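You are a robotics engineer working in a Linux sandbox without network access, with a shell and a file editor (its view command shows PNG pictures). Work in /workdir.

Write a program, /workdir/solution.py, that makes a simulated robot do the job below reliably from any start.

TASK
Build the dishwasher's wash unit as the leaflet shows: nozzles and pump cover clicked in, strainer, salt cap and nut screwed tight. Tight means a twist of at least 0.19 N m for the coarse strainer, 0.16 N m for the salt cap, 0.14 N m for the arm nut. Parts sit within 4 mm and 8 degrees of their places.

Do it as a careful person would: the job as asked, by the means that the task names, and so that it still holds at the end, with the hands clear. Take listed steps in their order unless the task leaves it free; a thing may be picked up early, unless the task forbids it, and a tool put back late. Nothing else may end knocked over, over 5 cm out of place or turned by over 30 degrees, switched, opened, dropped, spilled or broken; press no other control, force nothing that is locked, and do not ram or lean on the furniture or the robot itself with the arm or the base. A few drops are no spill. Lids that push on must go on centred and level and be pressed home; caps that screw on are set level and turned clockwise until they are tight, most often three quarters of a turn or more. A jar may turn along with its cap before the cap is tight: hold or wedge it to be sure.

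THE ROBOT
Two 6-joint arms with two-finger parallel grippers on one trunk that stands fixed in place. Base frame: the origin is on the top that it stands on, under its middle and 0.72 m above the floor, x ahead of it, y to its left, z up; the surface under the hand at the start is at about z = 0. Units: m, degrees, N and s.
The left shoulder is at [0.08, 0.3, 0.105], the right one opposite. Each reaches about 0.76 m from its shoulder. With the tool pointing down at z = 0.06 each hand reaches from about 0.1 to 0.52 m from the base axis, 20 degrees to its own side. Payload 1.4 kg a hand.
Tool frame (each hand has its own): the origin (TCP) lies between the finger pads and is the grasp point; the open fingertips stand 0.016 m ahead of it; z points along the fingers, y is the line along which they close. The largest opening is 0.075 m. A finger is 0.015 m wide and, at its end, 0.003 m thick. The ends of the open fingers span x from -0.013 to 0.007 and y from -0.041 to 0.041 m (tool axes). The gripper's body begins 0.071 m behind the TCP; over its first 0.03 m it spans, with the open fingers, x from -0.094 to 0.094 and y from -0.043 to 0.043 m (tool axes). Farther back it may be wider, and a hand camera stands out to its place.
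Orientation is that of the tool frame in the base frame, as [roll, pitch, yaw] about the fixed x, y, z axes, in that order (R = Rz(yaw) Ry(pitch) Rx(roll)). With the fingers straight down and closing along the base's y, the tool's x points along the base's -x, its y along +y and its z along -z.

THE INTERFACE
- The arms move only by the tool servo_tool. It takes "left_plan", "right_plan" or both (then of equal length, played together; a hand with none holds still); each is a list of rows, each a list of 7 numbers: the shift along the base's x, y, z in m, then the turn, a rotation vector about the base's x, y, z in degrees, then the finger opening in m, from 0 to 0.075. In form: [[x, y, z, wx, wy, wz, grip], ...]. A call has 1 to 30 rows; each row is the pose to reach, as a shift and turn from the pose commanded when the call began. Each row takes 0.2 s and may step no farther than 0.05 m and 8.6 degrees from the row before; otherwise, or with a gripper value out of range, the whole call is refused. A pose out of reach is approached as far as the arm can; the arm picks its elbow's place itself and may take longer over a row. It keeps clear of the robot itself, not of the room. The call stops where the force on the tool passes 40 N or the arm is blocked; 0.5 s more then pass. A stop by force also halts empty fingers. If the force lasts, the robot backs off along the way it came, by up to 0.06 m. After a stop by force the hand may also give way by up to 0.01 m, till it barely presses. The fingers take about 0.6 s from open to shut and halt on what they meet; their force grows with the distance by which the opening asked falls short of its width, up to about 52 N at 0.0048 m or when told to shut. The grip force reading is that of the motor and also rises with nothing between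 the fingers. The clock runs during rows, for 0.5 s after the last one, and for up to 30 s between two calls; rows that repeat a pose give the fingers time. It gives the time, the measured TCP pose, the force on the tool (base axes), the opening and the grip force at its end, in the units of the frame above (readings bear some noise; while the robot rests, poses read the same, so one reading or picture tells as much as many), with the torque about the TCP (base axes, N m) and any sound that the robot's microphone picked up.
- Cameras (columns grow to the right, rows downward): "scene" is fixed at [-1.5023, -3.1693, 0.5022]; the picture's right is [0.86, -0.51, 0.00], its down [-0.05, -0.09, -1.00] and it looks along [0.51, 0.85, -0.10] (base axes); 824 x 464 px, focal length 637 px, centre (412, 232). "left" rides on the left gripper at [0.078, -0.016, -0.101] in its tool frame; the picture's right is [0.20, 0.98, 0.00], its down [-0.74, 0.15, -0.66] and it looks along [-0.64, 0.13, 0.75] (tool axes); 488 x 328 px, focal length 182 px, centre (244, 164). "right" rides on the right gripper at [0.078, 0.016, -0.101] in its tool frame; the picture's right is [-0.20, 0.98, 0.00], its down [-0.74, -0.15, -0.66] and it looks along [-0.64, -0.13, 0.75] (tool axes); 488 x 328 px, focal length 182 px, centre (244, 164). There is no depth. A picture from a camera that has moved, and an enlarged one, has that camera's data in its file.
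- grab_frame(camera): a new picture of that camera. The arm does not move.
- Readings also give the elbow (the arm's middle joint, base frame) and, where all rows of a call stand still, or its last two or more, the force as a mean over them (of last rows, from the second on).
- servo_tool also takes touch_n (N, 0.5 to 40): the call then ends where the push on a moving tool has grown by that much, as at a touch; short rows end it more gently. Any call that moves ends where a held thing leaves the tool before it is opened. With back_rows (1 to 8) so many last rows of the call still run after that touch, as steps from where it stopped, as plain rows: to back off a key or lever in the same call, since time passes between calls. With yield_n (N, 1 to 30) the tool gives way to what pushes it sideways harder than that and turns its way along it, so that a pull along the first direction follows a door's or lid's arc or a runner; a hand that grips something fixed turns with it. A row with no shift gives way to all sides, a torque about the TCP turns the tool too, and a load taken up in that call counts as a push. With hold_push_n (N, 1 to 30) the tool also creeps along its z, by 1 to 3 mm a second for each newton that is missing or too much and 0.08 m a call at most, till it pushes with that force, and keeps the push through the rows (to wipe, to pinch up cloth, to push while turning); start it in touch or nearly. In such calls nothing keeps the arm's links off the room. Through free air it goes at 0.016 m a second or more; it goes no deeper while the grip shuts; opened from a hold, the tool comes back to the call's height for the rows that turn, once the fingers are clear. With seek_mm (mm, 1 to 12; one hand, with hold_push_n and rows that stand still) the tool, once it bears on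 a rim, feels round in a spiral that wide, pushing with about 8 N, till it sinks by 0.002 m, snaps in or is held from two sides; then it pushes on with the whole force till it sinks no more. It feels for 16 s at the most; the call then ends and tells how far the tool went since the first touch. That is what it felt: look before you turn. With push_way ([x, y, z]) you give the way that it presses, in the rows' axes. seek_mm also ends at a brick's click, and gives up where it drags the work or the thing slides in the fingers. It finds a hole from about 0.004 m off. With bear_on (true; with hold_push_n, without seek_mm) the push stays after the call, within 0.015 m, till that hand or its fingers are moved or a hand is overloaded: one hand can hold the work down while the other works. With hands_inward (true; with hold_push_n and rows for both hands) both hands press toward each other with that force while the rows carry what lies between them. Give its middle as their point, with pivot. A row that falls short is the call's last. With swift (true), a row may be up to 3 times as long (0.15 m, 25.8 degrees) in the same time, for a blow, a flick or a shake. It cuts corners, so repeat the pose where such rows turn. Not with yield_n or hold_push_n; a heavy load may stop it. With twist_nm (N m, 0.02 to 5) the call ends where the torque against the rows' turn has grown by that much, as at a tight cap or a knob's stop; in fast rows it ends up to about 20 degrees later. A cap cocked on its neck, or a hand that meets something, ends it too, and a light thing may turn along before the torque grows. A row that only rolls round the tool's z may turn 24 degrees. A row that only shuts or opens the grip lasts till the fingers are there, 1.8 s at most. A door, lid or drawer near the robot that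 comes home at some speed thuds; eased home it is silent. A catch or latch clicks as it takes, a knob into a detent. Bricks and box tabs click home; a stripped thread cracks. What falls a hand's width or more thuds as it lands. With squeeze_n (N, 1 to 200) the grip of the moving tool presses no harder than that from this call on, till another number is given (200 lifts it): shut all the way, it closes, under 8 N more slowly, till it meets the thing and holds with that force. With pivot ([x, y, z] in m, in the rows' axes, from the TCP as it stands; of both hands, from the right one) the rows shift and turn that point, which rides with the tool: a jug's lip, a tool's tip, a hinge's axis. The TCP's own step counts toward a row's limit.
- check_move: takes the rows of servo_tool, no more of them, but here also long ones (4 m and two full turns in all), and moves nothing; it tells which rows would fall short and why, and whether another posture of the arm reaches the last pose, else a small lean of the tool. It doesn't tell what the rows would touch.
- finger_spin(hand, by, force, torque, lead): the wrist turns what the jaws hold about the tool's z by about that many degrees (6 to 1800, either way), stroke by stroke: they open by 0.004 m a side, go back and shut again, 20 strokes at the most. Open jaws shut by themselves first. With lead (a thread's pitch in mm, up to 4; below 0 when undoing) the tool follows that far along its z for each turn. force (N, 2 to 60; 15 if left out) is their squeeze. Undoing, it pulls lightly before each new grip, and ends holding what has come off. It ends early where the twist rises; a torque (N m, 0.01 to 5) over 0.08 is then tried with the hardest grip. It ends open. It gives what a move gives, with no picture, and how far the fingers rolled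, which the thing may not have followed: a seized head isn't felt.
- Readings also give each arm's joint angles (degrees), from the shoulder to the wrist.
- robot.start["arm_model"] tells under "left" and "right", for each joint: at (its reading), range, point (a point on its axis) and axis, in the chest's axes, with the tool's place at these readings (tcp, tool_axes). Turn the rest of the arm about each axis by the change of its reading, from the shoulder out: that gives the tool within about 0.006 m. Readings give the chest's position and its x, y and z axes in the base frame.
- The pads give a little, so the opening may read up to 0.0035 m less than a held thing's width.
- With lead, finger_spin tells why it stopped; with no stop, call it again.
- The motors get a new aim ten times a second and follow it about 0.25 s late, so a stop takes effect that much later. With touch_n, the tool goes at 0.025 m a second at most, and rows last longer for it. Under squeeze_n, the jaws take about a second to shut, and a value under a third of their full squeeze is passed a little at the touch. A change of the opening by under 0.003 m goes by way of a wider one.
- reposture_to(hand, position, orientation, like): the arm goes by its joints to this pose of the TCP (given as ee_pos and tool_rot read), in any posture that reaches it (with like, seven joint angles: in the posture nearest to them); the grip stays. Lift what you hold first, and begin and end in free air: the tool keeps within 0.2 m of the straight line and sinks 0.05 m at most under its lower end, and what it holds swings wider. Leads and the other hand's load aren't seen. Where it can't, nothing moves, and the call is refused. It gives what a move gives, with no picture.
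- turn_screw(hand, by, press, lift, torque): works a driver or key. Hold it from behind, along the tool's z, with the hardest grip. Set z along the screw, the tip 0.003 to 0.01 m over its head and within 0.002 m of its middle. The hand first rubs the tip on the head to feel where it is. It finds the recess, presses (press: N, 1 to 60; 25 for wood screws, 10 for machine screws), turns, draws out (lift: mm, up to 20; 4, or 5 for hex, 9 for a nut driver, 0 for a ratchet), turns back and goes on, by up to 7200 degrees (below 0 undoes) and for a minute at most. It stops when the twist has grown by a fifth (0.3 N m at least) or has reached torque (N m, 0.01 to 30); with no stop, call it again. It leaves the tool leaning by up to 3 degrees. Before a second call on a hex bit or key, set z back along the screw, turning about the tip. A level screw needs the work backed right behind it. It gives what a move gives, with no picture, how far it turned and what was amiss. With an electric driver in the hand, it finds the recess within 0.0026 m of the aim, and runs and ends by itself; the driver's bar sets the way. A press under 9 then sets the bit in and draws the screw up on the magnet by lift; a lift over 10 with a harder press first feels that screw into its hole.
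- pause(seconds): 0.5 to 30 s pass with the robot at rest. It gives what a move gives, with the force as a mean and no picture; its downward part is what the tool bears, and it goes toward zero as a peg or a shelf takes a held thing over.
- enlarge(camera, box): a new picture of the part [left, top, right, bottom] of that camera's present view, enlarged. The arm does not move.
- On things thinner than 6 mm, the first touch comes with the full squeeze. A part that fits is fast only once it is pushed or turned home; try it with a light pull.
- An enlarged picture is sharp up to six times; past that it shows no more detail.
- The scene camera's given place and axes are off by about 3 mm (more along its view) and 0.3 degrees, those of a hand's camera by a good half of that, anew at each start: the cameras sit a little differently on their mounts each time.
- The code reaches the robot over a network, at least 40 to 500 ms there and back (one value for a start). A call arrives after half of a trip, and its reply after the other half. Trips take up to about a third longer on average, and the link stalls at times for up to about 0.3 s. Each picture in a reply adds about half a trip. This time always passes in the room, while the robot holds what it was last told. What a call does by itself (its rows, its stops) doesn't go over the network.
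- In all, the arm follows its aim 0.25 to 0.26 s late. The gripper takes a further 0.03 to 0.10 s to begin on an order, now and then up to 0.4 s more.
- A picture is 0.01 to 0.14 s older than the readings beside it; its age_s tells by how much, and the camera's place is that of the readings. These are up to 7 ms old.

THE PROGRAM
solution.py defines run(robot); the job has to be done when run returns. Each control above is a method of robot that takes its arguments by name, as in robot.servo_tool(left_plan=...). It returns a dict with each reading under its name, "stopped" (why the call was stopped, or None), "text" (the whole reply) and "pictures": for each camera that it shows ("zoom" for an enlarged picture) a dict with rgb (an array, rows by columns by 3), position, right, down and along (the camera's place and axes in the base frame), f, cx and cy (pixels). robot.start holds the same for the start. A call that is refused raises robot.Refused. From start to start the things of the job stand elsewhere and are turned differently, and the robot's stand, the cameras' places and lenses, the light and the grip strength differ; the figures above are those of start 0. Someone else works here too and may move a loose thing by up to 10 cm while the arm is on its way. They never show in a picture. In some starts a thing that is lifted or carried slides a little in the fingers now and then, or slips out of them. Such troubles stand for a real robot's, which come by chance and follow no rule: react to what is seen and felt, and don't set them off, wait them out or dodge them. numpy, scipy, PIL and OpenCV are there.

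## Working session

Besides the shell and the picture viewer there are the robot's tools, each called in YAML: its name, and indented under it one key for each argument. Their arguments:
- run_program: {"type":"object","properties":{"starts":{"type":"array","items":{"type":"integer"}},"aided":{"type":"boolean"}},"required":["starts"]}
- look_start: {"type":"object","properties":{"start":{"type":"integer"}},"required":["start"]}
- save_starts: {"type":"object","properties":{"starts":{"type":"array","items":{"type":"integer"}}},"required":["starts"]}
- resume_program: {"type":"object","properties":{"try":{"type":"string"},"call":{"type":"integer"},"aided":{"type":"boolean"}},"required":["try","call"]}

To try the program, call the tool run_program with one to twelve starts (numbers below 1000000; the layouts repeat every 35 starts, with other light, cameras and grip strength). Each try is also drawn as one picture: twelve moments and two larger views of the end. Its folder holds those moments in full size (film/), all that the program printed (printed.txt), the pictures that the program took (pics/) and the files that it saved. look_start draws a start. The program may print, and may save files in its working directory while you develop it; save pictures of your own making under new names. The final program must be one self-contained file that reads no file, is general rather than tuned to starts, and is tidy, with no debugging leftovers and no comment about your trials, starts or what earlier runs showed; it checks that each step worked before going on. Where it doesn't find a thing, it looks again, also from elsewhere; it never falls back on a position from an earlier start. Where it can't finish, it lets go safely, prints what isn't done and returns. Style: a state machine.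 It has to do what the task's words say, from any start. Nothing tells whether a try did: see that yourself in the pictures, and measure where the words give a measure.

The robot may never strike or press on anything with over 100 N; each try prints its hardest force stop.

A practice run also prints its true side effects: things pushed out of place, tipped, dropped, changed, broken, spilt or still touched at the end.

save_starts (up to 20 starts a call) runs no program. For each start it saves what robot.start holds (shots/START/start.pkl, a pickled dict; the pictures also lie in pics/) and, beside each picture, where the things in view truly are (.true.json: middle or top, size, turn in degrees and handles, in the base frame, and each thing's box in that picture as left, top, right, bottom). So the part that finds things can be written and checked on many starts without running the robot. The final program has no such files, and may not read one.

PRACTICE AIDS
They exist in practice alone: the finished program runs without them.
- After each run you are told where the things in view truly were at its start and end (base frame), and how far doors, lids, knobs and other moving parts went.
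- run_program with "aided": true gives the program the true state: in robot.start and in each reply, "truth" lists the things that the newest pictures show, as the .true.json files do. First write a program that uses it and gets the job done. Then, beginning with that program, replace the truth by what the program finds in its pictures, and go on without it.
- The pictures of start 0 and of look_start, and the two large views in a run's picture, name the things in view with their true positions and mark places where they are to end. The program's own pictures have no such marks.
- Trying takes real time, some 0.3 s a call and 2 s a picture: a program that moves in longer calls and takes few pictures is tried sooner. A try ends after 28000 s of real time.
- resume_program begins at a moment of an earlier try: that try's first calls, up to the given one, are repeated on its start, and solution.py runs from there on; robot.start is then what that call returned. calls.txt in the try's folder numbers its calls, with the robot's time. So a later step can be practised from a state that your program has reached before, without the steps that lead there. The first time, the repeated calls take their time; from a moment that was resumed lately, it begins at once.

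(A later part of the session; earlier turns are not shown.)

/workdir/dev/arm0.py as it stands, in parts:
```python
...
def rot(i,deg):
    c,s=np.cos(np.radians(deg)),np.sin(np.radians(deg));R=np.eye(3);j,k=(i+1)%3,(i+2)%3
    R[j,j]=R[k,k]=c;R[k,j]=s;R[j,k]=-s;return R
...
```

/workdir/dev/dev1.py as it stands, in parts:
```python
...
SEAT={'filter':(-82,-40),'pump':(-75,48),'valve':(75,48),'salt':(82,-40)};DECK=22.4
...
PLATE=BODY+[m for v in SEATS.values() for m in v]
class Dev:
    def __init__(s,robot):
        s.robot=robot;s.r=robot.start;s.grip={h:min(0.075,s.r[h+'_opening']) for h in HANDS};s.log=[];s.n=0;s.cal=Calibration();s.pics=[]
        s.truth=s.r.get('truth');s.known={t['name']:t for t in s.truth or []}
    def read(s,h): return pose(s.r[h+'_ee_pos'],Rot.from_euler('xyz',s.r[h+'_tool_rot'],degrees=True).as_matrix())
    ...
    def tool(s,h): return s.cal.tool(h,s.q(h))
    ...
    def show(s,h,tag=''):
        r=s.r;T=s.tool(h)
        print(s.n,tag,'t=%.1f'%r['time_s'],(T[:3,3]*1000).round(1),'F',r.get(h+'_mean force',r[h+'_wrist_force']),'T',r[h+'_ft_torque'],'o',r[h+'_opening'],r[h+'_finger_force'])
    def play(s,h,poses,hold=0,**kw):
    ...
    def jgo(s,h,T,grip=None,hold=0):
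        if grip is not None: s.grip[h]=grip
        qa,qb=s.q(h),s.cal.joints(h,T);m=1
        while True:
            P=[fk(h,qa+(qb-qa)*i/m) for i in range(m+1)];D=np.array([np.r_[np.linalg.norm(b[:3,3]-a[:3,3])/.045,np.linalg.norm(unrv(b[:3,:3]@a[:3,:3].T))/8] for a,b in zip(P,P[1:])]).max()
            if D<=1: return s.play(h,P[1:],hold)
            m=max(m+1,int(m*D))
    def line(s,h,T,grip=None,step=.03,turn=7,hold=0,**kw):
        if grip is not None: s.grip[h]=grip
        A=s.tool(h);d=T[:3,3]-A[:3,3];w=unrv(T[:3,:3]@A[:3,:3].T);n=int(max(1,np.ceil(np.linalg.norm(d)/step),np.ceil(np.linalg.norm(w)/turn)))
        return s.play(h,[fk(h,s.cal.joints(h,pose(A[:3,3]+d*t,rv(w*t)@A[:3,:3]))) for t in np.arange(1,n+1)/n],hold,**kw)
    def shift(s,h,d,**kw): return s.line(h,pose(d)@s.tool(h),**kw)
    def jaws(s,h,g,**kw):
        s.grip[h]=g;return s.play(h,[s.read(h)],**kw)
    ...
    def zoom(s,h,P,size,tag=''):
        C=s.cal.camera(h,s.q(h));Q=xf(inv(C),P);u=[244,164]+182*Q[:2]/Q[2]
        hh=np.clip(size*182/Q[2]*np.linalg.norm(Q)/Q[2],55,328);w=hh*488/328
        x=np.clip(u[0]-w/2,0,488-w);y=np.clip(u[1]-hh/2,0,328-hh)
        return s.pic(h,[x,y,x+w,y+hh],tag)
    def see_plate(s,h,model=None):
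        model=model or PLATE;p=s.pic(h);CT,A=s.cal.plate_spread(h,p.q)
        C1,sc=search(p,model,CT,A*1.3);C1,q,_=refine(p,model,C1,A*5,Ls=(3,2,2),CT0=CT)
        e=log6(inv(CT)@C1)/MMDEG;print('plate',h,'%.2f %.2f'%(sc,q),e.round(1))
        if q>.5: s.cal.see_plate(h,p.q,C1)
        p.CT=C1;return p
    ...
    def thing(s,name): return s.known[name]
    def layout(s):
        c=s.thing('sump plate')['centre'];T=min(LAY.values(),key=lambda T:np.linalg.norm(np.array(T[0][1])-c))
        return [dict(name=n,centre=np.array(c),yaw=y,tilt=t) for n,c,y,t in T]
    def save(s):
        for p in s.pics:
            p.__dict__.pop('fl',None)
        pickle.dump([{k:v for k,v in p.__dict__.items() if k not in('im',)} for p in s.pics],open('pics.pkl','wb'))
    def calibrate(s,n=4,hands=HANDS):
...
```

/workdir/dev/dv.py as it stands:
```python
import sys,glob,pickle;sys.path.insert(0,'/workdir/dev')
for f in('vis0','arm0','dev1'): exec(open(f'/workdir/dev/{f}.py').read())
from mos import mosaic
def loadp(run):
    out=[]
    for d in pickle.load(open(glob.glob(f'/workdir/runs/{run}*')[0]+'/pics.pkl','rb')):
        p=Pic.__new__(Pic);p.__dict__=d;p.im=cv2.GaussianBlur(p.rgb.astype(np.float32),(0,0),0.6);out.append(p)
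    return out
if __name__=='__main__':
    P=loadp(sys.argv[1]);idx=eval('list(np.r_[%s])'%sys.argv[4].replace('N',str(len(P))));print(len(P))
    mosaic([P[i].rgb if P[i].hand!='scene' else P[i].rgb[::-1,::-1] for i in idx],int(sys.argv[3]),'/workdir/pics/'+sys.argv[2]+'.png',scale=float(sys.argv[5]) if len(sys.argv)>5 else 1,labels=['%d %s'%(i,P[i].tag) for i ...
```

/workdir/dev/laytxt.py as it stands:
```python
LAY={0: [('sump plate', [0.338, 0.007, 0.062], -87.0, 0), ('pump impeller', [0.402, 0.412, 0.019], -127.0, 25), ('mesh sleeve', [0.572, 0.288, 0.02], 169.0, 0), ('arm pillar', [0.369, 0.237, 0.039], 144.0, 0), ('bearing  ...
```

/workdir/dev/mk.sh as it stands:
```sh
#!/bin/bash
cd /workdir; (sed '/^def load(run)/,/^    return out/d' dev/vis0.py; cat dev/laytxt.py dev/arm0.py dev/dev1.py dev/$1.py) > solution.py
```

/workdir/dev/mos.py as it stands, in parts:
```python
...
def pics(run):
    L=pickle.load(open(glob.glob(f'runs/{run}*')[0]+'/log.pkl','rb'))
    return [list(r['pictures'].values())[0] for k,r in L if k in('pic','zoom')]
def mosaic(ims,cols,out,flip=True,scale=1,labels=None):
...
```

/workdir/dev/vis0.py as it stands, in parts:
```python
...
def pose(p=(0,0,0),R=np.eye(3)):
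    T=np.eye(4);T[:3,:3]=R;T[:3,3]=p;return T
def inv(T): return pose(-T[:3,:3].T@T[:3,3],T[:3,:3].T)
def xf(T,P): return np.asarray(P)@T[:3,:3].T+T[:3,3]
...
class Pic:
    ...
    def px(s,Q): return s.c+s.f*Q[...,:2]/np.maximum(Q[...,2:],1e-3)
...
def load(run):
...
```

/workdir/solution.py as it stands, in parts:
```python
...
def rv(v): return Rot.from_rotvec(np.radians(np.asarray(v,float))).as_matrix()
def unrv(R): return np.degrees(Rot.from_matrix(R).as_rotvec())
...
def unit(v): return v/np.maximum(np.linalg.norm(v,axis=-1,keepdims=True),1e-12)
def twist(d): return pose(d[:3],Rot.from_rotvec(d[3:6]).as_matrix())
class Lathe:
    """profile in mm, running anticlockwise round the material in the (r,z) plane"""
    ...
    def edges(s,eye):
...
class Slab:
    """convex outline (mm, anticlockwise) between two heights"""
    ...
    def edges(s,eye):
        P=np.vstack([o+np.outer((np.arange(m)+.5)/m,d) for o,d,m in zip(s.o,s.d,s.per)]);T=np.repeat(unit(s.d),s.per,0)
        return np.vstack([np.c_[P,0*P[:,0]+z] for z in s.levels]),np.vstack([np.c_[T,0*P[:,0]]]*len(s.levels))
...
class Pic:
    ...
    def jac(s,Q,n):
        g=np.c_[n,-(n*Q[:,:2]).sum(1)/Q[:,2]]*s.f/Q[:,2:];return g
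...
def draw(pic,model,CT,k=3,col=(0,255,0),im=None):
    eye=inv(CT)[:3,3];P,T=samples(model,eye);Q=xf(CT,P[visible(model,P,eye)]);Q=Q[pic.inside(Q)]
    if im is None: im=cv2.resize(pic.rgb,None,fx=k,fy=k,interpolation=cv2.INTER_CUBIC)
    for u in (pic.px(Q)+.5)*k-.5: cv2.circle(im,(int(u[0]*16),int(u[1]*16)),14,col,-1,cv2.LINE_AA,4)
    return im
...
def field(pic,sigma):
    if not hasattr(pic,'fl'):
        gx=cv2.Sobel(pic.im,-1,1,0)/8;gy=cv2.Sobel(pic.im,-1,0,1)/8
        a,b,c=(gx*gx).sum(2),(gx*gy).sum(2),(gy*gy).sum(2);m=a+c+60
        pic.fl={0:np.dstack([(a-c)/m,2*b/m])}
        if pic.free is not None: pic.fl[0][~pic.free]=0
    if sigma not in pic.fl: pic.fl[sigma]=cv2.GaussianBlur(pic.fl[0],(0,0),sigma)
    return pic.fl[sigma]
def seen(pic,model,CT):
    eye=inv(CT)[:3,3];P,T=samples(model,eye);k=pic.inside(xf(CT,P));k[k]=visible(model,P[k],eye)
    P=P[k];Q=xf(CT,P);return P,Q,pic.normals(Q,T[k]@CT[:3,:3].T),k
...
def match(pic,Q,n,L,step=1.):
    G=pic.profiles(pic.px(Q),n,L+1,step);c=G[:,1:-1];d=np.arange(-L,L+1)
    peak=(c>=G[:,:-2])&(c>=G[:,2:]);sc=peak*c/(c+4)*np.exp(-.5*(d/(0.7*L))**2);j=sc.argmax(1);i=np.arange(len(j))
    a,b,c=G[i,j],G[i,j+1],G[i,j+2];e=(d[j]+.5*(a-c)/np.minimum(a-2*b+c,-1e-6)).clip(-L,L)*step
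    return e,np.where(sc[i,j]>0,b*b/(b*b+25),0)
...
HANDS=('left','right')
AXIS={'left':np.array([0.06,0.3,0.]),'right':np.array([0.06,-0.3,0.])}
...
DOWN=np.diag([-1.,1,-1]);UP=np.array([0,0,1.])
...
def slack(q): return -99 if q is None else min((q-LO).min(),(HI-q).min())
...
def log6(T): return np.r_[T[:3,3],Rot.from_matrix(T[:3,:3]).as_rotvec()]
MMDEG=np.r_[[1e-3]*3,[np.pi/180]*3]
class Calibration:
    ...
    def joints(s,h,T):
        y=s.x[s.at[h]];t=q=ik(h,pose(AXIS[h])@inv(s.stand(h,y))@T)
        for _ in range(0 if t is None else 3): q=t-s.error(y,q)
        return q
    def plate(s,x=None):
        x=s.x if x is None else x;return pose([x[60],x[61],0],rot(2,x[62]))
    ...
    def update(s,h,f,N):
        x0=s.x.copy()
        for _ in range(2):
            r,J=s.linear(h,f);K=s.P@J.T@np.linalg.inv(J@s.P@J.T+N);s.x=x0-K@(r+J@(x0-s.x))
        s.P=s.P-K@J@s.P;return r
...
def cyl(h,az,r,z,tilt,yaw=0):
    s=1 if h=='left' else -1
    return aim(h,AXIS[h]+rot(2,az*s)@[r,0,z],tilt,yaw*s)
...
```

View /workdir/pics/a.png

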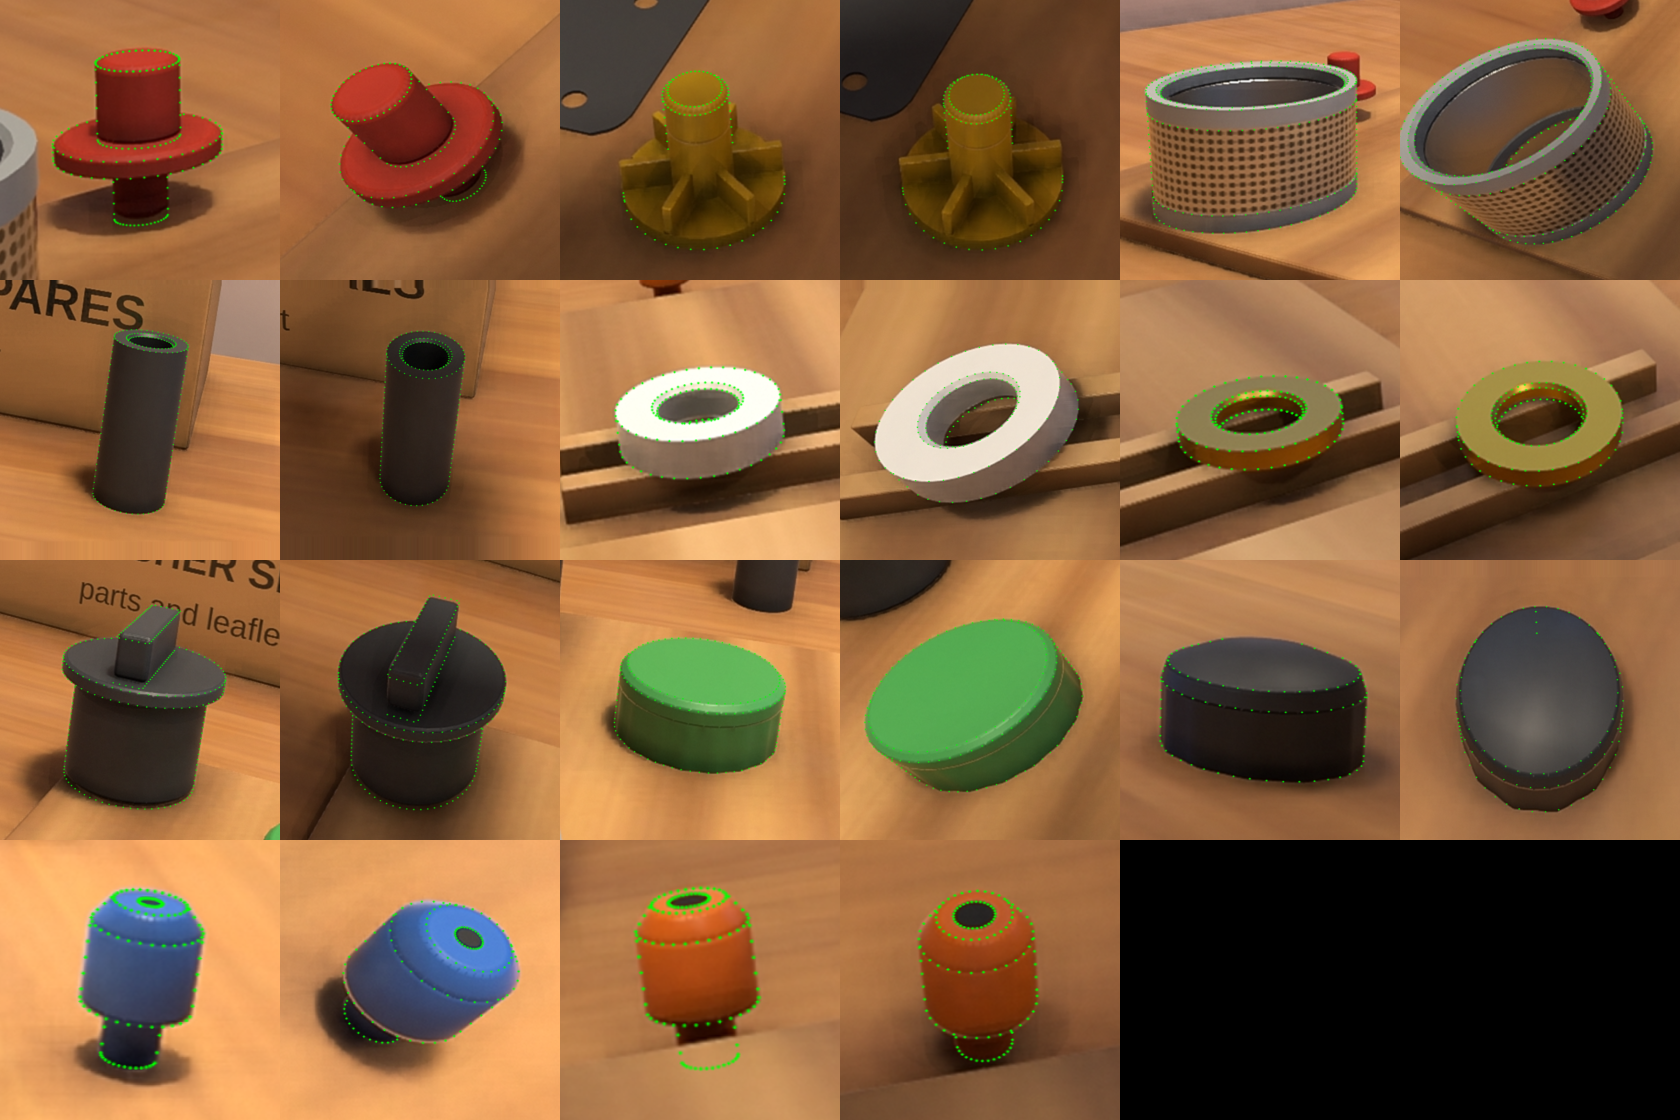

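```bash
cd /workdir && cat > dev/t.py <<'E'
from dv import *
P=[p for p in loadp('014') if p.tag=='arm'];print(len(P))
t=P[0].thing;A=pose(t['centre']+[0,0,.007],rot(2,t['yaw']))
X,Y=np.meshgrid(np.arange(-200,200,.25),np.arange(35,-35,-.25));ims=[]
for g in range(0,len(P),6):
    im=None
    for p in P[g:g+6]:
        u=p.px(xf(inv(p.T)@A,np.stack([X,Y,0*X],-1)/1000)).astype(np.float32);a=cv2.remap(p.rgb,u[...,0],u[...,1],cv2.INTER_CUBIC)
        ok=(u[...,0]>2)&(u[...,0]<485)&(u[...,1]>2)&(u[...,1]<325)
        im=a if im is None else np.where(ok[...,None],a,im)
    for x in range(-180,181,20): cv2.line(im,(800+4*x,0),(800+4*x,12),(0,255,0),1)
    ims.append(im)
mosaic(ims,1,'pics/a.png',flip=False)
E
python dev/t.py
```

```text
18
```

View /workdir/pics/a.png

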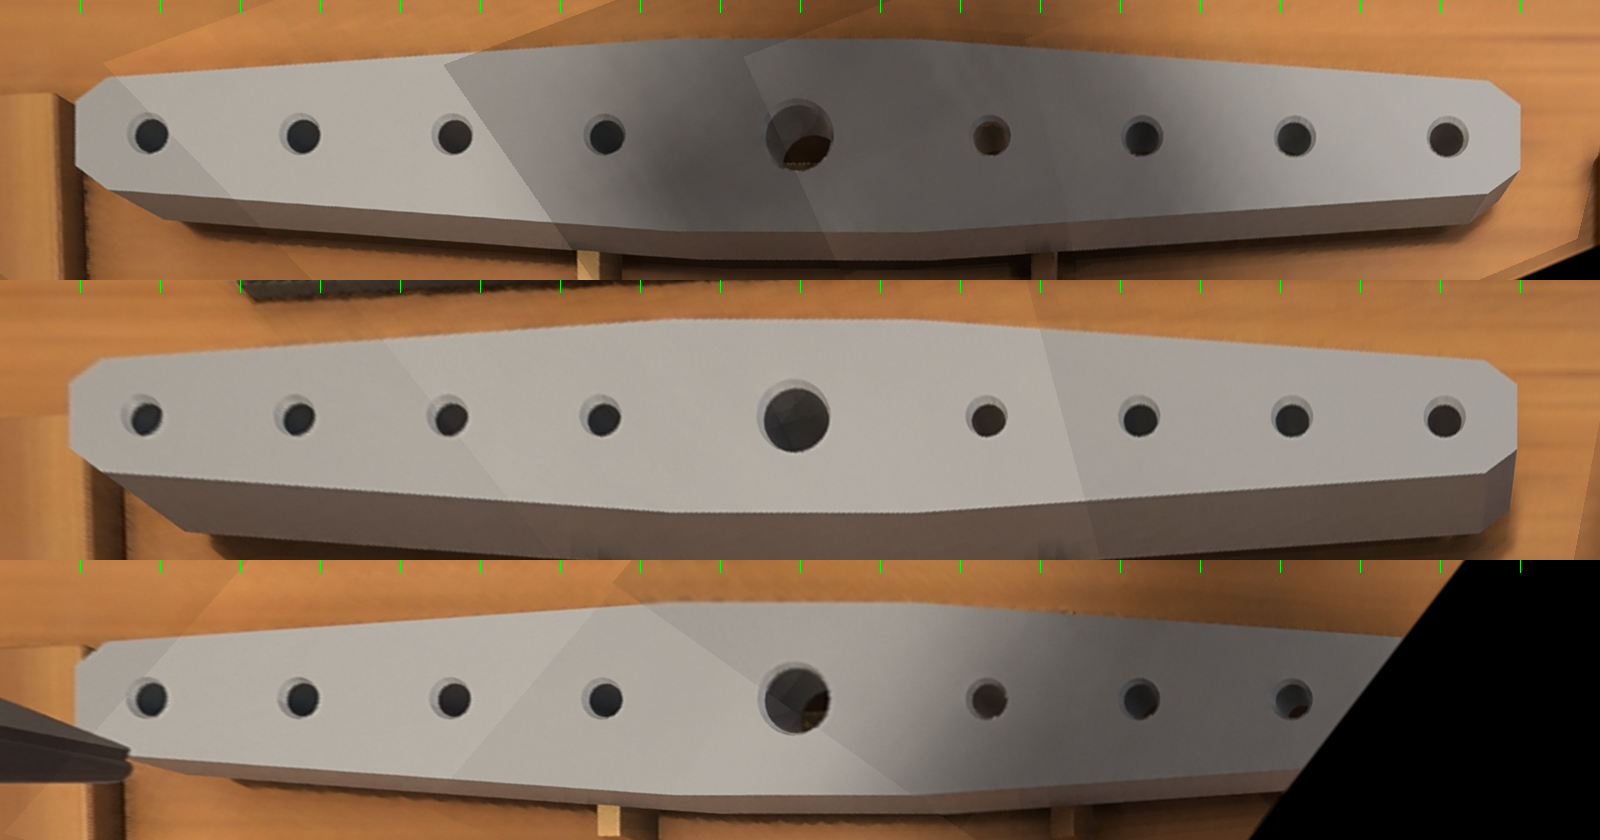

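```bash
cd /workdir
cat > dev/dev2.py <<'E'
def box(a,b): return [(a,b),(-a,b),(-a,-b),(a,-b)]
def tube(R,r,h,c,n=40): return [Lathe([(r,0),(R,0),(R,h),(r+c,h),(r,h-c),(r,0)],n=n,skip=(5,))]
def nozzle(dot): return [Lathe([(0,0),(3.2,0),(3.8,.8),(3.8,7.4),(7.5,7.4),(7.5,18.6),(5,22),(dot,22),(0,22)],n=30,skip=(2,))]
HOLES=(48,86,124,162)
def hole(x,r,n): return Lathe([(r+1,14),(r,13),(r,0)],(x,0),n,skip=(0,2))
class Pierced(Slab):
    def hides(s,P,eye): return Slab.hides(s,P,eye)&(P[:,2]<.0125)
ARMO=[(180,8),(172,14.3),(30,24),(-30,24),(-172,14.3),(-180,8),(-180,-8),(-172,-14.3),(-30,-24),(30,-24),(172,-14.3),(180,-8)]
PARTS={
'check valve':dict(h=29,R=12,w=11.8,tip=16.5,m=[Lathe([(0,0),(3,0),(3.85,1),(3.85,12),(11.9,12),(11.9,15.1),(5.9,15.1),(5.9,28.3),(5.2,29),(0,29)],skip=(2,8))]),
'pump impeller':dict(h=27,R=16.6,w=13,tip=13,m=[Lathe([(0,0),(16.5,0),(16.5,3),(0,3)],skip=(2,)),Lathe([(6.5,11),(6.5,25.8),(5.4,27),(0,27)],skip=(0,))]),
'mesh sleeve':dict(h=40,R=27.5,w=55,tip=20,m=[Lathe([(24.1,0),(27.4,0),(27.4,5.8),(27.5,33.4),(27.5,39.8),(25.1,39.8),(24.1,38.8),(24.1,0)],n=60,skip=(7,))]),
'arm pillar':dict(h=62,R=13.8,w=27.5,tip=40,m=tube(13.8,8.3,62,1)),
'bearing ring':dict(h=8,R=16.5,w=33,tip=0,m=tube(16.6,8.3,7.9,1)),
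'thrust washer':dict(h=4,R=15.5,w=31,tip=-2,m=tube(15.5,8.3,3.6,.7)),
'pump cover':dict(h=34,R=27,w=54,tip=12,m=[Lathe([(0,0),(27,0),(27,31),(24.5,34),(0,34)],n=60)]),
'coarse strainer':dict(h=59,R=29,w=11.5,tip=45,m=[Lathe([(0,0),(22.3,0),(23.6,1.5),(23.6,39),(29,39),(29,43),(0,43)],n=60,skip=(2,)),Slab(box(24.3,5.6),43,58.6,per=[20,5,20,5])]),
'salt cap':dict(h=21,R=26,w=52,tip=3,m=[Lathe([(0,0),(25.85,0),(26,19),(24,21),(0,21)],n=60)]),
'arm nut':dict(h=21,R=16.7,w=33.4,tip=2,m=[Lathe([(0,0),(16.7,0),(16.7,14.1),(15.5,17.8),(7.2,21.3),(0,21.5)],skip=(4,))]),
'spray nozzle':dict(h=22,R=7.5,w=15,tip=9,m=nozzle(1.6)),'drive nozzle':dict(h=22,R=7.5,w=15,tip=9,m=nozzle(2.7)),
'wash arm':dict(h=14,R=24,w=48,tip=-2,m=[Pierced(ARMO,0,14),hole(0,8.3,32)]+[hole(k*x,4.1,16) for x in HOLES for k in(1,-1)])}
def spread(T,sd):
    return np.diag(np.array(sd,float)*MMDEG)
def adj(CT):
    R=CT[:3,:3];t=CT[:3,3];A=np.zeros((6,6));A[:3,:3]=A[3:,3:]=R;A[:3,3:]=np.cross(t,R.T).T;return A
def fit(pics,model,T0,sd,centre=(0,0,0),coarse=True,Ls=(5,4,3,2,2),seed=0):
    """T0: pose in the frame of the pictures' T; sd about `centre` in its own axes"""
    Cn=pose(centre);A=adj(Cn)@np.diag(np.array(sd,float)*MMDEG);T=T0;sc=0
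    if coarse:
        p=pics[0];CT=inv(p.T)@T0;T,sc=search2(p,model,CT@Cn,np.array(sd)*MMDEG,inv(Cn));T=p.T@T@inv(Cn)
    I=np.linalg.inv(A@A.T+1e-14*np.eye(6))*2
    for L in Ls:
        J=[];E=[];W=[]
        for p in pics:
            CT=inv(p.T)@T;P,Q,n,k=seen(p,model,CT)
            if len(P)==0: continue
            e,w=match(p,Q,n,L);go=p.jac(Q,n)@CT[:3,:3];J.append(np.c_[go,np.cross(P,go)]);E.append(e);W.append(w)
        if not J: return T,0
        J=np.vstack(J);e=np.concatenate(E);w=np.concatenate(W);x=log6(inv(T0)@T);d=np.zeros(6)
        for _ in range(4):
            W=w/(1+((e-J@d)/(0.3*L))**2);d=np.linalg.solve(J.T@(J*W[:,None])+I,J.T@(W*e)-I@x)
        T=T@twist(d)
    return T,(w*(np.abs(e-J@d)<1)).mean()
def search2(pic,model,CT,sd,off,K=1200):
    rng=np.random.default_rng(0);P,Q,n,_=seen(pic,model,CT@off)
    if len(P)<12: return CT,0
    k=rng.permutation(len(P))[:200];P=xf(off,P[k]);n=n[k];o=np.c_[n[:,0]**2-n[:,1]**2,2*n[:,0]*n[:,1]]
    Z=rng.normal(size=(3*K,6));s0=np.clip(max(sd[:3])*pic.f/CT[2,3]/5,1.5,8)
    for sg in np.geomspace(s0,1.2,5).round(1):
        D=Z*sd;X=xf(CT,P@Rot.from_rotvec(D[:,3:]).as_matrix().transpose(0,2,1)+D[:,None,:3]);u=pic.px(X).astype(np.float32)
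        sc=(cv2.remap(field(pic,sg),u[...,0],u[...,1],cv2.INTER_LINEAR)*o).sum(2).mean(1)-0.003*(Z*Z).sum(1)
        b=np.argsort(-sc)[:40];best=Z[b[0]];top=sc[b[0]];E=Z[b]
        Z=E[rng.integers(0,40,K)]+0.6*rng.multivariate_normal(np.zeros(6),np.cov(E.T)+1e-4*np.eye(6),K);Z[0]=best
    return CT@twist(best*sd),top
def blank(pic,model,T,grow=3):
    CT=inv(pic.T)@T;m=np.zeros(pic.rgb.shape[:2],np.uint8)
    for k in model:
        u=pic.px(xf(CT,k.edges(inv(CT)[:3,3])[0]));cv2.fillConvexPoly(m,cv2.convexHull(np.round(u*16).astype(np.int32)),1,8,4)
    pic.free=pic.free&(cv2.distanceTransform(1-m,cv2.DIST_L2,3)>grow);pic.__dict__.pop('fl',None)
def upright(R):
    a=R[:,2];ax=np.cross(a,UP);return rv(unit(ax)*np.degrees(np.arctan2(np.linalg.norm(ax),a@UP)))
class Job(Dev):
    def over(s,p,model,T,col=(0,255,0)):
        p.ov=draw(p,model,inv(p.T)@T,k=1,col=col,im=getattr(p,'ov',None))
    def true(s,name,near):
        c=[t for t in s.truth if t['name']==name]
        if not c: return None
        t=min(c,key=lambda t:np.linalg.norm(t['centre']-near));return (np.array(t['centre'])*1000).round(),t['yaw'],t['tilt']
    def home(s,h):
        T=s.tool(h)
        s.jgo(h,cyl(h,0,.25,.22,15))
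    def rise(s,h,z=.15):
        T=s.tool(h)
        for lean in np.arange(0,50,4.):
            d=unit((T[:3,3]-AXIS[h])*[1,1,0]);B=pose([T[0,3],T[1,3],max(z,T[2,3])],rv(np.cross(d,UP)*lean)@T[:3,:3])
            if slack(s.cal.joints(h,B))>2: return B
    def above(s,h,T,z):
        for lean in np.arange(0,50,4.):
            d=unit((T[:3,3]-AXIS[h])*[1,1,0]);B=pose([T[0,3],T[1,3],max(z,T[2,3])],rv(np.cross(d,UP)*lean)@T[:3,:3])
            if slack(s.cal.joints(h,B))>2: return B
    def travel(s,h,T,z=.18,grip=None):
        s.line(h,s.above(h,s.tool(h),z),step=.04);s.jgo(h,s.above(h,T,z),grip=grip);s.line(h,T,step=.04,hold=1)
    def settle(s,h,T,tol=.0006,n=3):
        for k in range(n):
            e=T[:3,3]-s.tool(h)[:3,3]
            if np.linalg.norm(e[:2])<tol: break
            s.line(h,T)
        return (T[:3,3]-s.tool(h)[:3,3])*1000
    def grasp_of(s,name,O,head,lean,x=0):
        """tool pose for part pose O; head: azimuth of the tool's -x"""
        p=PARTS[name];R=upright(O[:3,:3]).T@rot(2,head)@rot(1,-lean)@DOWN
        c=xf(O,[0,0,(p['tip']+6)/1000]);return pose(c-R@[.001+x,0,.010],R)
    def pick(s,h,name,O,yaw=0,lean=0,squeeze=25,back=.04,head=None,x=0):
        p=PARTS[name];d=O[:3,3]-AXIS[h];az=np.degrees(np.arctan2(d[1],d[0]))+yaw if head is None else head
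        G=s.grasp_of(name,O,az,lean,x);s.travel(h,G@pose([0,0,-back]),grip=.075)
        c=np.array([0,0,p['h']/2000]);pic=s.zoom(h,xf(O,c),max(p['h'],2*p['R'])/1000*1.3+.012,'pick '+name)
        O1,q=fit([pic],p['m'],O,(3,3,2,1.5,1.5,3),c);s.over(pic,p['m'],O1);print('pick',name,'q %.2f'%q,(log6(inv(O)@O1)/MMDEG).round(1))
        G=s.grasp_of(name,O1,az,lean,x);s.line(h,G@pose([0,0,-.012]),grip=min(.075,p['w']/1000+.016));s.line(h,G,step=.012);e=s.settle(h,G,.001,1)
        s.jaws(h,0,squeeze_n=squeeze);s.show(h,'shut %s'%e.round(1));s.held=inv(s.tool(h))@O1;s.shift(h,[0,0,.025],step=.013);s.show(h,'lifted')
    def inhand(s,h,name,pic=None,sd=(1.5,1.5,1.5,3,3,2)):
        p=PARTS[name];c=np.array([0,0,(p['tip']+6)/1000]);O=s.tool(h)@s.held
        pic=pic or s.zoom(h,xf(O,[0,0,p['h']/2000]),max(p['h'],2*p['R'])/1000*1.3+.008,'held')
        O1,q=fit([pic],p['m'],pic.tool@s.held,sd,c);s.over(pic,p['m'],O1);H=inv(pic.tool)@O1
        print('held',name,'q %.2f'%q,'move',((xf(H,c)-xf(s.held,c))*1000).round(1),unrv(H[:3,:3]@s.held[:3,:3].T).round(1),'at',(xf(H,c)*1000).round(1),H[:3,2].round(3));s.held=H
        return pic
    def scene(s):
        return PLATE+s.extra_m if hasattr(s,'extra_m') else PLATE
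    def hold_pose(s,h,foot,head):
        """tool pose that puts the held part upright with its foot there"""
        R=s.held[:3,:3].T;x=-R[:,0];R=rot(2,head-np.degrees(np.arctan2(x[1],x[0])))@R
        return pose(foot-R@s.held[:3,3],R)
    def hover(s,h,name,seat,ztop,yaw=0,gap=.012,head=None,z=.19):
        foot=lambda:xf(s.cal.plate(),np.array([*seat,ztop])/1000);d=foot()-AXIS[h];s.head=np.degrees(np.arctan2(d[1],d[0]))+yaw if head is None else head
        s.travel(h,s.hold_pose(h,foot()+[0,0,gap],s.head),z=z);s.inhand(h,name)
        full=s.pic(h,tag='full');zm=s.zoom(h,foot(),.09,'seat');O=full.tool@s.held
        for p in(full,zm): blank(p,PARTS[name]['m'],O)
        T,q=fit([zm,full],s.scene(),s.cal.plate(),(2,2,2,.4,.4,.5),np.array([*seat,ztop])/1000,coarse=False,Ls=(8,6,4,3,2,2));s.over(zm,s.scene(),T)
        s.foot=xf(T,np.array([*seat,ztop])/1000);print('seat q %.2f'%q,((s.foot-foot())*1000).round(1),unrv(T[:3,:3]@s.cal.plate()[:3,:3].T).round(1));s.PT=T
        if q>.5 and 0: s.cal.see_plate(h,full.q,inv(full.T)@T)
    def at(s,h,dz): return s.hold_pose(h,s.foot+[0,0,dz],s.head)
    def where(s,h,tag=''):
        r=s.r;print(s.n,tag,'t=%.1f'%r['time_s'],'foot',(((s.tool(h)@s.held)[:3,3]-s.foot)*1000).round(1),'F',r.get(h+'_mean force',r[h+'_wrist_force']),'T',r[h+'_ft_torque'],'o',r[h+'_opening'],r[h+'_finger_force'])
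    def descend(s,h,depth,extra=.003,step=.004):
        s.line(h,s.at(h,.006));s.line(h,s.at(h,.003));s.where(h,'near');s.settle(h,s.at(h,.002),n=2);s.where(h,'settled')
        s.line(h,s.at(h,-depth-extra),step=step,hold=2);s.where(h,'down to %.1f'%(-depth*1000))
    def release(s,h,name,up=.04):
        s.jaws(h,min(.075,PARTS[name]['w']/1000+.014),hold=2);s.line(h,s.tool(h)@pose([0,0,-up]),step=.02)
        p=s.zoom(h,s.foot,.1,'left '+name);t=s.true(name,s.foot);P=s.thing('sump plate');print('true',t,'foot',(s.foot*1000).round(1),P['centre'],P['yaw'],P['tilt'])
    def part(s,name,k=0):
        t=[t for t in s.layout() if t['name']==name][k];return pose(t['centre']-[0,0,PARTS[name]['h']/2000],rot(2,t['yaw']))
    def dump(s,tag):
        print('STATE',tag,s.n);pickle.dump((s.cal.x,s.cal.P,s.grip,s.n,{k:v for k,v in s.__dict__.items() if k in('held','foot','head','PT')}),open('state_%s.pkl'%tag,'wb'))
    def restore(s,path):
        s.cal.x,s.cal.P,s.grip,s.n,d=pickle.load(open(path,'rb'));s.__dict__.update(d)
E
sed -i 's#dev/dev1.py dev/\$1#dev/dev1.py dev/dev2.py dev/$1#' dev/mk.sh
sed -i "s/for f in('vis0','arm0','dev1')/for f in('vis0','arm0','dev1','dev2')/; s/P\[i\].rgb if P\[i\].hand/getattr(P[i],'ov',P[i].rgb) if P[i].hand/" dev/dv.py
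cat > dev/e7.py <<'E'
def run(robot):
  d=Job(robot)
  try:
    import os;print(os.getcwd(),os.path.exists('/workdir/dev/e7.py'))
    d.calibrate(4);d.dump('cal');h='left'
    for name,seat,top,depth,yaw in(('mesh sleeve','filter',33,10.6,0),('pump impeller','pump',37,14.6,0),('check valve','valve',35.1,12,0)):
        d.pick(h,name,d.part(name));d.inhand(h,name)
        lean=0
        d.hover(h,name,SEAT[seat],top,yaw=yaw if name!='check valve' else -70);d.descend(h,depth/1000);d.release(h,name);d.dump(seat)
  finally: d.save()
E
dev/mk.sh e7; python - <<'E'
import sys;sys.path.insert(0,'dev')
from dv import *
exec(open('dev/laytxt.py').read())
for s in(5,11,13,14,30):
    T=LAY[s];PT=pose([*T[0][1][:2],0],rot(2,T[0][2]))
    r=lambda p:'/'.join('%.2f'%np.linalg.norm((p-AXIS[h])[:2]) for h in HANDS)
    print(s,'C',r(PT[:3,3]),[(k,r(xf(PT,[*np.array(v)/1000,0]))) for k,v in SEAT.items()])
    print('   ',[(t[0].split()[-1],r(np.array(t[1]))) for t in T if t[0] in PARTS])
E
```

```text
5 C 0.49/0.29 [('filter', '0.58/0.28'), ('pump', '0.54/0.21'), ('valve', '0.40/0.31'), ('salt', '0.44/0.37')]
    [('impeller', '0.33/0.65'), ('sleeve', '0.43/0.76'), ('pillar', '0.22/0.38'), ('ring', '0.77/0.35'), ('arm', '0.61/0.48'), ('washer', '0.85/0.38'), ('cover', '0.28/0.74'), ('strainer', '0.23/0.55'), ('cap', '0.51/0.67'), ('nut', '0.92/0.34'), ('nozzle', '0.88/0.48'), ('nozzle', '0.78/0.40'), ('nozzle', '0.67/0.31'), ('nozzle', '0.93/0.42'), ('nozzle', '0.93/0.51'), ('nozzle', '0.86/0.49'), ('valve', '0.19/0.64'), ('nozzle', '0.81/0.24'), ('nozzle', '0.63/0.16')]
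11 C 0.41/0.34 [('filter', '0.32/0.39'), ('pump', '0.38/0.43'), ('valve', '0.49/0.32'), ('salt', '0.46/0.25')]
    [('valve', '0.26/0.71'), ('sleeve', '0.18/0.65'), ('pillar', '0.47/0.74'), ('ring', '0.66/0.29'), ('arm', '0.51/0.47'), ('washer', '0.74/0.30'), ('cover', '0.23/0.38'), ('strainer', '0.38/0.76'), ('cap', '0.32/0.66'), ('nut', '0.69/0.12'), ('nozzle', '0.72/0.41'), ('nozzle', '0.82/0.32'), ('nozzle', '0.79/0.46'), ('impeller', '0.12/0.50'), ('nozzle', '0.64/0.18'), ('nozzle', '0.36/0.27'), ('nozzle', '0.46/0.17'), ('nozzle', '0.55/0.11'), ('nozzle', '0.54/0.23')]
13 C 0.51/0.32 [('filter', '0.42/0.35'), ('pump', '0.48/0.41'), ('valve', '0.60/0.33'), ('salt', '0.55/0.24')]
    [('sleeve', '0.41/0.72'), ('pillar', '0.23/0.47'), ('ring', '0.78/0.37'), ('arm', '0.61/0.46'), ('washer', '0.87/0.40'), ('cover', '0.31/0.66'), ('strainer', '0.38/0.50'), ('cap', '0.58/0.67'), ('nut', '0.81/0.25'), ('nozzle', '0.90/0.38'), ('nozzle', '0.94/0.48'), ('nozzle', '0.88/0.49'), ('nozzle', '0.91/0.36'), ('valve', '0.26/0.52'), ('impeller', '0.19/0.67'), ('nozzle', '0.74/0.19'), ('nozzle', '0.52/0.18'), ('nozzle', '0.63/0.20')]
14 C 0.28/0.55 [('filter', '0.35/0.50'), ('pump', '0.28/0.47'), ('valve', '0.22/0.61'), ('salt', '0.30/0.65')]
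    [('sleeve', '0.29/0.83'), ('pillar', '0.50/0.88'), ('ring', '0.50/0.40'), ('arm', '0.43/0.63'), ('washer', '0.58/0.35'), ('cover', '0.50/1.02'), ('strainer', '0.54/0.95'), ('nut', '0.38/0.25'), ('nozzle', '0.65/0.33'), ('nozzle', '0.63/0.50'), ('nozzle', '0.64/0.43'), ('nozzle', '0.54/0.46'), ('nozzle', '0.62/0.26'), ('nozzle', '0.56/0.58'), ('cap', '0.20/0.78'), ('valve', '0.18/0.50'), ('impeller', '0.09/0.59'), ('nozzle', '0.50/0.22'), ('nozzle', '0.36/0.39')]
30 C 0.47/0.30 [('filter', '0.56/0.27'), ('pump', '0.50/0.21'), ('valve', '0.38/0.35'), ('salt', '0.45/0.39')]
    [('sleeve', '0.49/0.81'), ('pillar', '0.32/0.45'), ('ring', '0.77/0.35'), ('arm', '0.61/0.44'), ('washer', '0.85/0.38'), ('cover', '0.37/0.51'), ('strainer', '0.20/0.41'), ('cap', '0.31/0.59'), ('nut', '0.96/0.46'), ('nozzle', '0.91/0.50'), ('nozzle', '0.67/0.33'), ('nozzle', '0.78/0.39'), ('valve', '0.48/0.67'), ('nozzle', '0.92/0.36'), ('nozzle', '0.89/0.33'), ('impeller', '0.12/0.60'), ('nozzle', '0.71/0.17'), ('nozzle', '0.65/0.16'), ('nozzle', '0.65/0.21')]
```

```bash
cd /workdir && cat > dev/e7.py <<'E'
def run(robot):
  d=Job(robot)
  try:
    import os;print(os.getcwd(),os.path.exists('/workdir/dev/e7.py'))
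    d.calibrate(4);d.dump('cal');h='left'
    for name,seat,top,depth,lean in(('mesh sleeve','filter',33,10.6,0),('pump impeller','pump',37,14.6,0),('check valve','valve',35.1,12,20)):
        d.pick(h,name,d.part(name),lean=lean);d.inhand(h,name)
        d.hover(h,name,SEAT[seat],top,yaw=0);d.descend(h,depth/1000);d.release(h,name);d.dump(seat)
  finally: d.save()
E
dev/mk.sh e7
```

```text
(no output)
```

run_program:
  starts: [11]
  aided: true

```text
start 11: the program ran to its end; ended at 125 s after 86 calls; force stops 0; side effects: none; picture: runs/015_start11/film.png
truly, at the start (base frame, m): sump plate middle [0.28, -0.041, 0.062], turned -91.0 degrees; check valve middle [0.311, 0.364, 0.023], turned 161.0 degrees; mesh sleeve middle [0.242, 0.323, 0.028], turned 152.0 degrees; arm pillar middle [0.532, 0.266, 0.031], turned 56.0 degrees; bearing ring middle [0.35, -0.29, 0.02], turned -90.0 degrees; wash arm middle [0.445, -0.03, 0.019], turned -90.0 degrees; thrust washer middle [0.35, -0.38, 0.018], turned -90.0 degrees; pump cover middle [0.125, 0.079, 0.017], turned 41.0 degrees; coarse strainer middle [0.433, 0.364, 0.038], turned -177.0 degrees; salt cap middle [0.381, 0.281, 0.019], turned 147.0 degrees; arm nut middle [0.138, -0.386, 0.011], turned 88.0 degrees; drive nozzle middle [0.467, -0.295, 0.011], turned 9.0 degrees; spray nozzle middle [0.321, -0.481, 0.011], turned -30.0 degrees; spray nozzle middle [0.516, -0.341, 0.011], turned -54.0 degrees; sump board middle [0.339, 0.276, 0.012], turned -88.0 degrees; nozzle board middle [0.33, -0.335, 0.01], turned -90.0 degrees
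truly, at the end (base frame, m): sump plate middle [0.28, -0.041, 0.062], turned -91.0 degrees; check valve middle [0.327, -0.116, 0.039], turned 89.0 degrees; bearing ring middle [0.35, -0.29, 0.02], turned -90.0 degrees; wash arm middle [0.445, -0.03, 0.019], turned -90.0 degrees; thrust washer middle [0.35, -0.38, 0.018], turned -90.0 degrees; pump cover middle [0.125, 0.079, 0.017], turned 41.0 degrees; coarse strainer middle [0.433, 0.364, 0.038], turned -177.0 degrees; arm nut middle [0.138, -0.386, 0.011], turned 88.0 degrees; spray nozzle middle [0.24, -0.315, 0.023], turned -135.0 degrees; spray nozzle middle [0.159, -0.244, 0.011], turned 74.0 degrees; drive nozzle middle [0.467, -0.295, 0.011], turned 9.0 degrees; spray nozzle middle [0.321, -0.481, 0.011], turned -30.0 degrees; spray nozzle middle [0.516, -0.341, 0.011], turned -54.0 degrees; drive nozzle middle [0.263, -0.2, 0.011], turned -89.0 degrees; arm rest middle [0.445, -0.03, 0.006], turned -90.0 degrees; nozzle board middle [0.33, -0.335, 0.01], turned -90.0 degrees
o -10.6 t=61.4 foot [-0.1 -0.4 -6.2] F [-0.48, 1.0, 5.79] T [-0.47, -0.22, -0.03] o 0.0002 0.0
true (array([317., 264.,  28.]), 156.0, 0) foot [239.   41.2  33.5] [0.28, -0.041, 0.062] -91.0 0
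STATE filter 41
 # 44 None ["left hand out of reach, approached as far as the arm can: row 3 (row 3: the arm would meet the robot's body; short by 0.013 m and 1.0 degrees)"]
pick pump impeller q 0.75 [ 0.2  0.2  0.1  0.8  0.9 -0. ]
 # 46 None ["left hand out of reach, approached as far as the arm can: row 1 (row 1: the arm would meet the robot's body; short by 0.021 m and 0.0 degrees)"]
 # 47 None ["left hand out of reach, approached as far as the arm can: row 1 (row 1: the arm would meet the robot's body; short by 0.011 m and 0.0 degrees)"]
48 shut [  0.7   0.2 -53.1] t=75.4 [118.6 192.5  82.7] F [0.05, -0.78, 0.9] T [0.16, 0.06, 0.05] o 0.0001 20.9
49 lifted t=76.7 [118.9 193.1 106.4] F [-0.1, 0.6, -1.1] T [0.0, -0.01, 0.0] o 0.0001 20.4
held pump impeller q 0.11 move [-1.7 -1.1 -0.6] [-0.4 -0.8 -0. ] at [ 0.7 -0.8 62.4] [ 0.009 -0.001 -1.   ]
held pump impeller q 0.17 move [-2.8 -0.1 -1.6] [0.4 4.5 0. ] at [-2.2 -0.9 60.8] [-0.07   0.005 -0.998]
seat q 0.84 [-1.9  1.2 -0.3] [ 0.2  0.1 -0. ]
58 near t=86.5 foot [-0.5  1.4  2.7] F [0.5, -0.6, -0.3] T [-0.01, -0.02, 0.01] o 0.0001 20.9
60 settled t=88.6 foot [-0.1  0.8  4. ] F [-1.2, 1.7, -0.5] T [0.0, -0.02, 0.02] o 0.0001 21.0
61 down to -14.6 t=91.1 foot [  1.5  -0.9 -16.7] F [0.37, -0.15, 0.16] T [-0.01, 0.01, 0.03] o 0.0001 21.3
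true None foot [327.2  34.5  36.7] [0.28, -0.041, 0.062] -91.0 0
STATE pump 64
pick check valve q 0.58 [ 4.9  2.2 -1.9  0.5 -1.9 -0. ]
71 shut [ 0.3 -0.9  0.5] t=104.8 [304.  363.7  37.7] F [-0.38, -0.26, 0.26] T [0.05, 0.01, 0.05] o 0.0226 23.7
72 lifted t=106.0 [302.5 363.4  61. ] F [0.5, -0.1, 0.2] T [-0.03, -0.03, -0.01] o 0.0226 23.7
held check valve q 0.61 move [ 0.6  0.4 -1.2] [-2.5 -4.   0.9] at [ 1.1 -0.6  7.6] [-0.272 -0.041 -0.961]
held check valve q 0.46 move [-0.4  0.1  0.4] [-0.2  0.7  0. ] at [ 0.7 -0.5  8. ] [-0.284 -0.045 -0.958]
seat q 0.82 [-1.  0. -0.] [0.1 0.1 0.2]
81 near t=118.0 foot [0.2 0.7 0.1] F [0.1, -1.8, 1.2] T [0.04, -0.02, -0.01] o 0.0226 23.5
82 settled t=119.0 foot [0.1 0.5 2.2] F [-0.9, -0.1, -0.3] T [-0.03, 0.03, -0.01] o 0.0226 23.9
83 down to -12.0 t=121.3 foot [ 0.4 -0.3 -1. ] F [-0.78, 0.13, 2.37] T [0.04, 0.02, 0.03] o 0.0226 23.4
true (array([ 327., -116.,   39.]), 89.0, 0) foot [ 326.  -116.7   35.1] [0.28, -0.041, 0.062] -91.0 0
STATE valve 86
```

```bash
cd /workdir && head -32 runs/015*/printed.txt; python dev/dv.py 015 a 4 8:N 0.8
```

```text
/workdir/runs/015_start11 True
plate left 0.75 0.76 [10.9  5.5  2.8  1.2 -1.1  0.6]
plate left 0.75 0.79 [-0.4  0.2 -2.5 -0.1  0.1  0. ]
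plate left 0.75 0.80 [ 0.4  0.2  1.4  0.2  0.2 -0.2]
plate left 0.75 0.74 [ 0.5 -1.2 -1.  -0.  -0.3 -0.1]
plate right 0.68 0.80 [ 16.2  -8.9 -13.3  -3.7  -1.2  -1.3]
plate right 0.71 0.73 [-0.4  0.1 -1.  -0.2 -0.1 -0.2]
plate right 0.67 0.67 [-0.8 -1.9 -0.1 -0.1 -0.   0. ]
plate right 0.73 0.75 [-0.1 -0.7  0.3 -0.   0.   0.1]
STATE cal 20
pick mesh sleeve q 0.05 [-2.1 -0.4  0.4  0.8  0.2  0. ]
27 shut [-0.6 -0.  -0.5] t=47.0 [244.8 321.8  43.7] F [-0.18, -0.04, -0.1] T [-0.01, 0.0, -0.04] o 0.0002 0.1
28 lifted t=48.2 [244.7 321.5  67.6] F [-0.3, 0.6, 0.2] T [-0.03, -0.02, -0.02] o 0.0002 0.1
held mesh sleeve q 0.07 move [-0.9 -0.2 -0.1] [-0.8  0.2  0. ] at [-0.3  1.   9.2] [-0.008 -0.017 -1.   ]
held mesh sleeve q 0.20 move [-0.1 -0.2 -0.1] [ 4.4  6.5 -0.1] at [-0.4  0.8  9. ] [-0.121  0.061 -0.991]
seat q 0.89 [-2.1 -0.4  0.5] [ 0.1  0.1 -0.2]
37 near t=59.3 foot [-0.  -0.   2.1] F [0.5, -1.1, -0.2] T [0.02, 0.02, 0.0] o 0.0002 0.1
37 settled t=59.3 foot [-0.  -0.   2.1] F [0.5, -1.1, -0.2] T [0.02, 0.02, 0.0] o 0.0002 0.1
38 down to -10.6 t=61.4 foot [-0.1 -0.4 -6.2] F [-0.48, 1.0, 5.79] T [-0.47, -0.22, -0.03] o 0.0002 0.0
true (array([317., 264.,  28.]), 156.0, 0) foot [239.   41.2  33.5] [0.28, -0.041, 0.062] -91.0 0
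STATE filter 41
 # 44 None ["left hand out of reach, approached as far as the arm can: row 3 (row 3: the arm would meet the robot's body; short by 0.013 m and 1.0 degrees)"]
pick pump impeller q 0.75 [ 0.2  0.2  0.1  0.8  0.9 -0. ]
 # 46 None ["left hand out of reach, approached as far as the arm can: row 1 (row 1: the arm would meet the robot's body; short by 0.021 m and 0.0 degrees)"]
 # 47 None ["left hand out of reach, approached as far as the arm can: row 1 (row 1: the arm would meet the robot's body; short by 0.011 m and 0.0 degrees)"]
48 shut [  0.7   0.2 -53.1] t=75.4 [118.6 192.5  82.7] F [0.05, -0.78, 0.9] T [0.16, 0.06, 0.05] o 0.0001 20.9
49 lifted t=76.7 [118.9 193.1 106.4] F [-0.1, 0.6, -1.1] T [0.0, -0.01, 0.0] o 0.0001 20.4
held pump impeller q 0.11 move [-1.7 -1.1 -0.6] [-0.4 -0.8 -0. ] at [ 0.7 -0.8 62.4] [ 0.009 -0.001 -1.   ]
held pump impeller q 0.17 move [-2.8 -0.1 -1.6] [0.4 4.5 0. ] at [-2.2 -0.9 60.8] [-0.07   0.005 -0.998]
seat q 0.84 [-1.9  1.2 -0.3] [ 0.2  0.1 -0. ]
58 near t=86.5 foot [-0.5  1.4  2.7] F [0.5, -0.6, -0.3] T [-0.01, -0.02, 0.01] o 0.0001 20.9
60 settled t=88.6 foot [-0.1  0.8  4. ] F [-1.2, 1.7, -0.5] T [0.0, -0.02, 0.02] o 0.0001 21.0
26
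```

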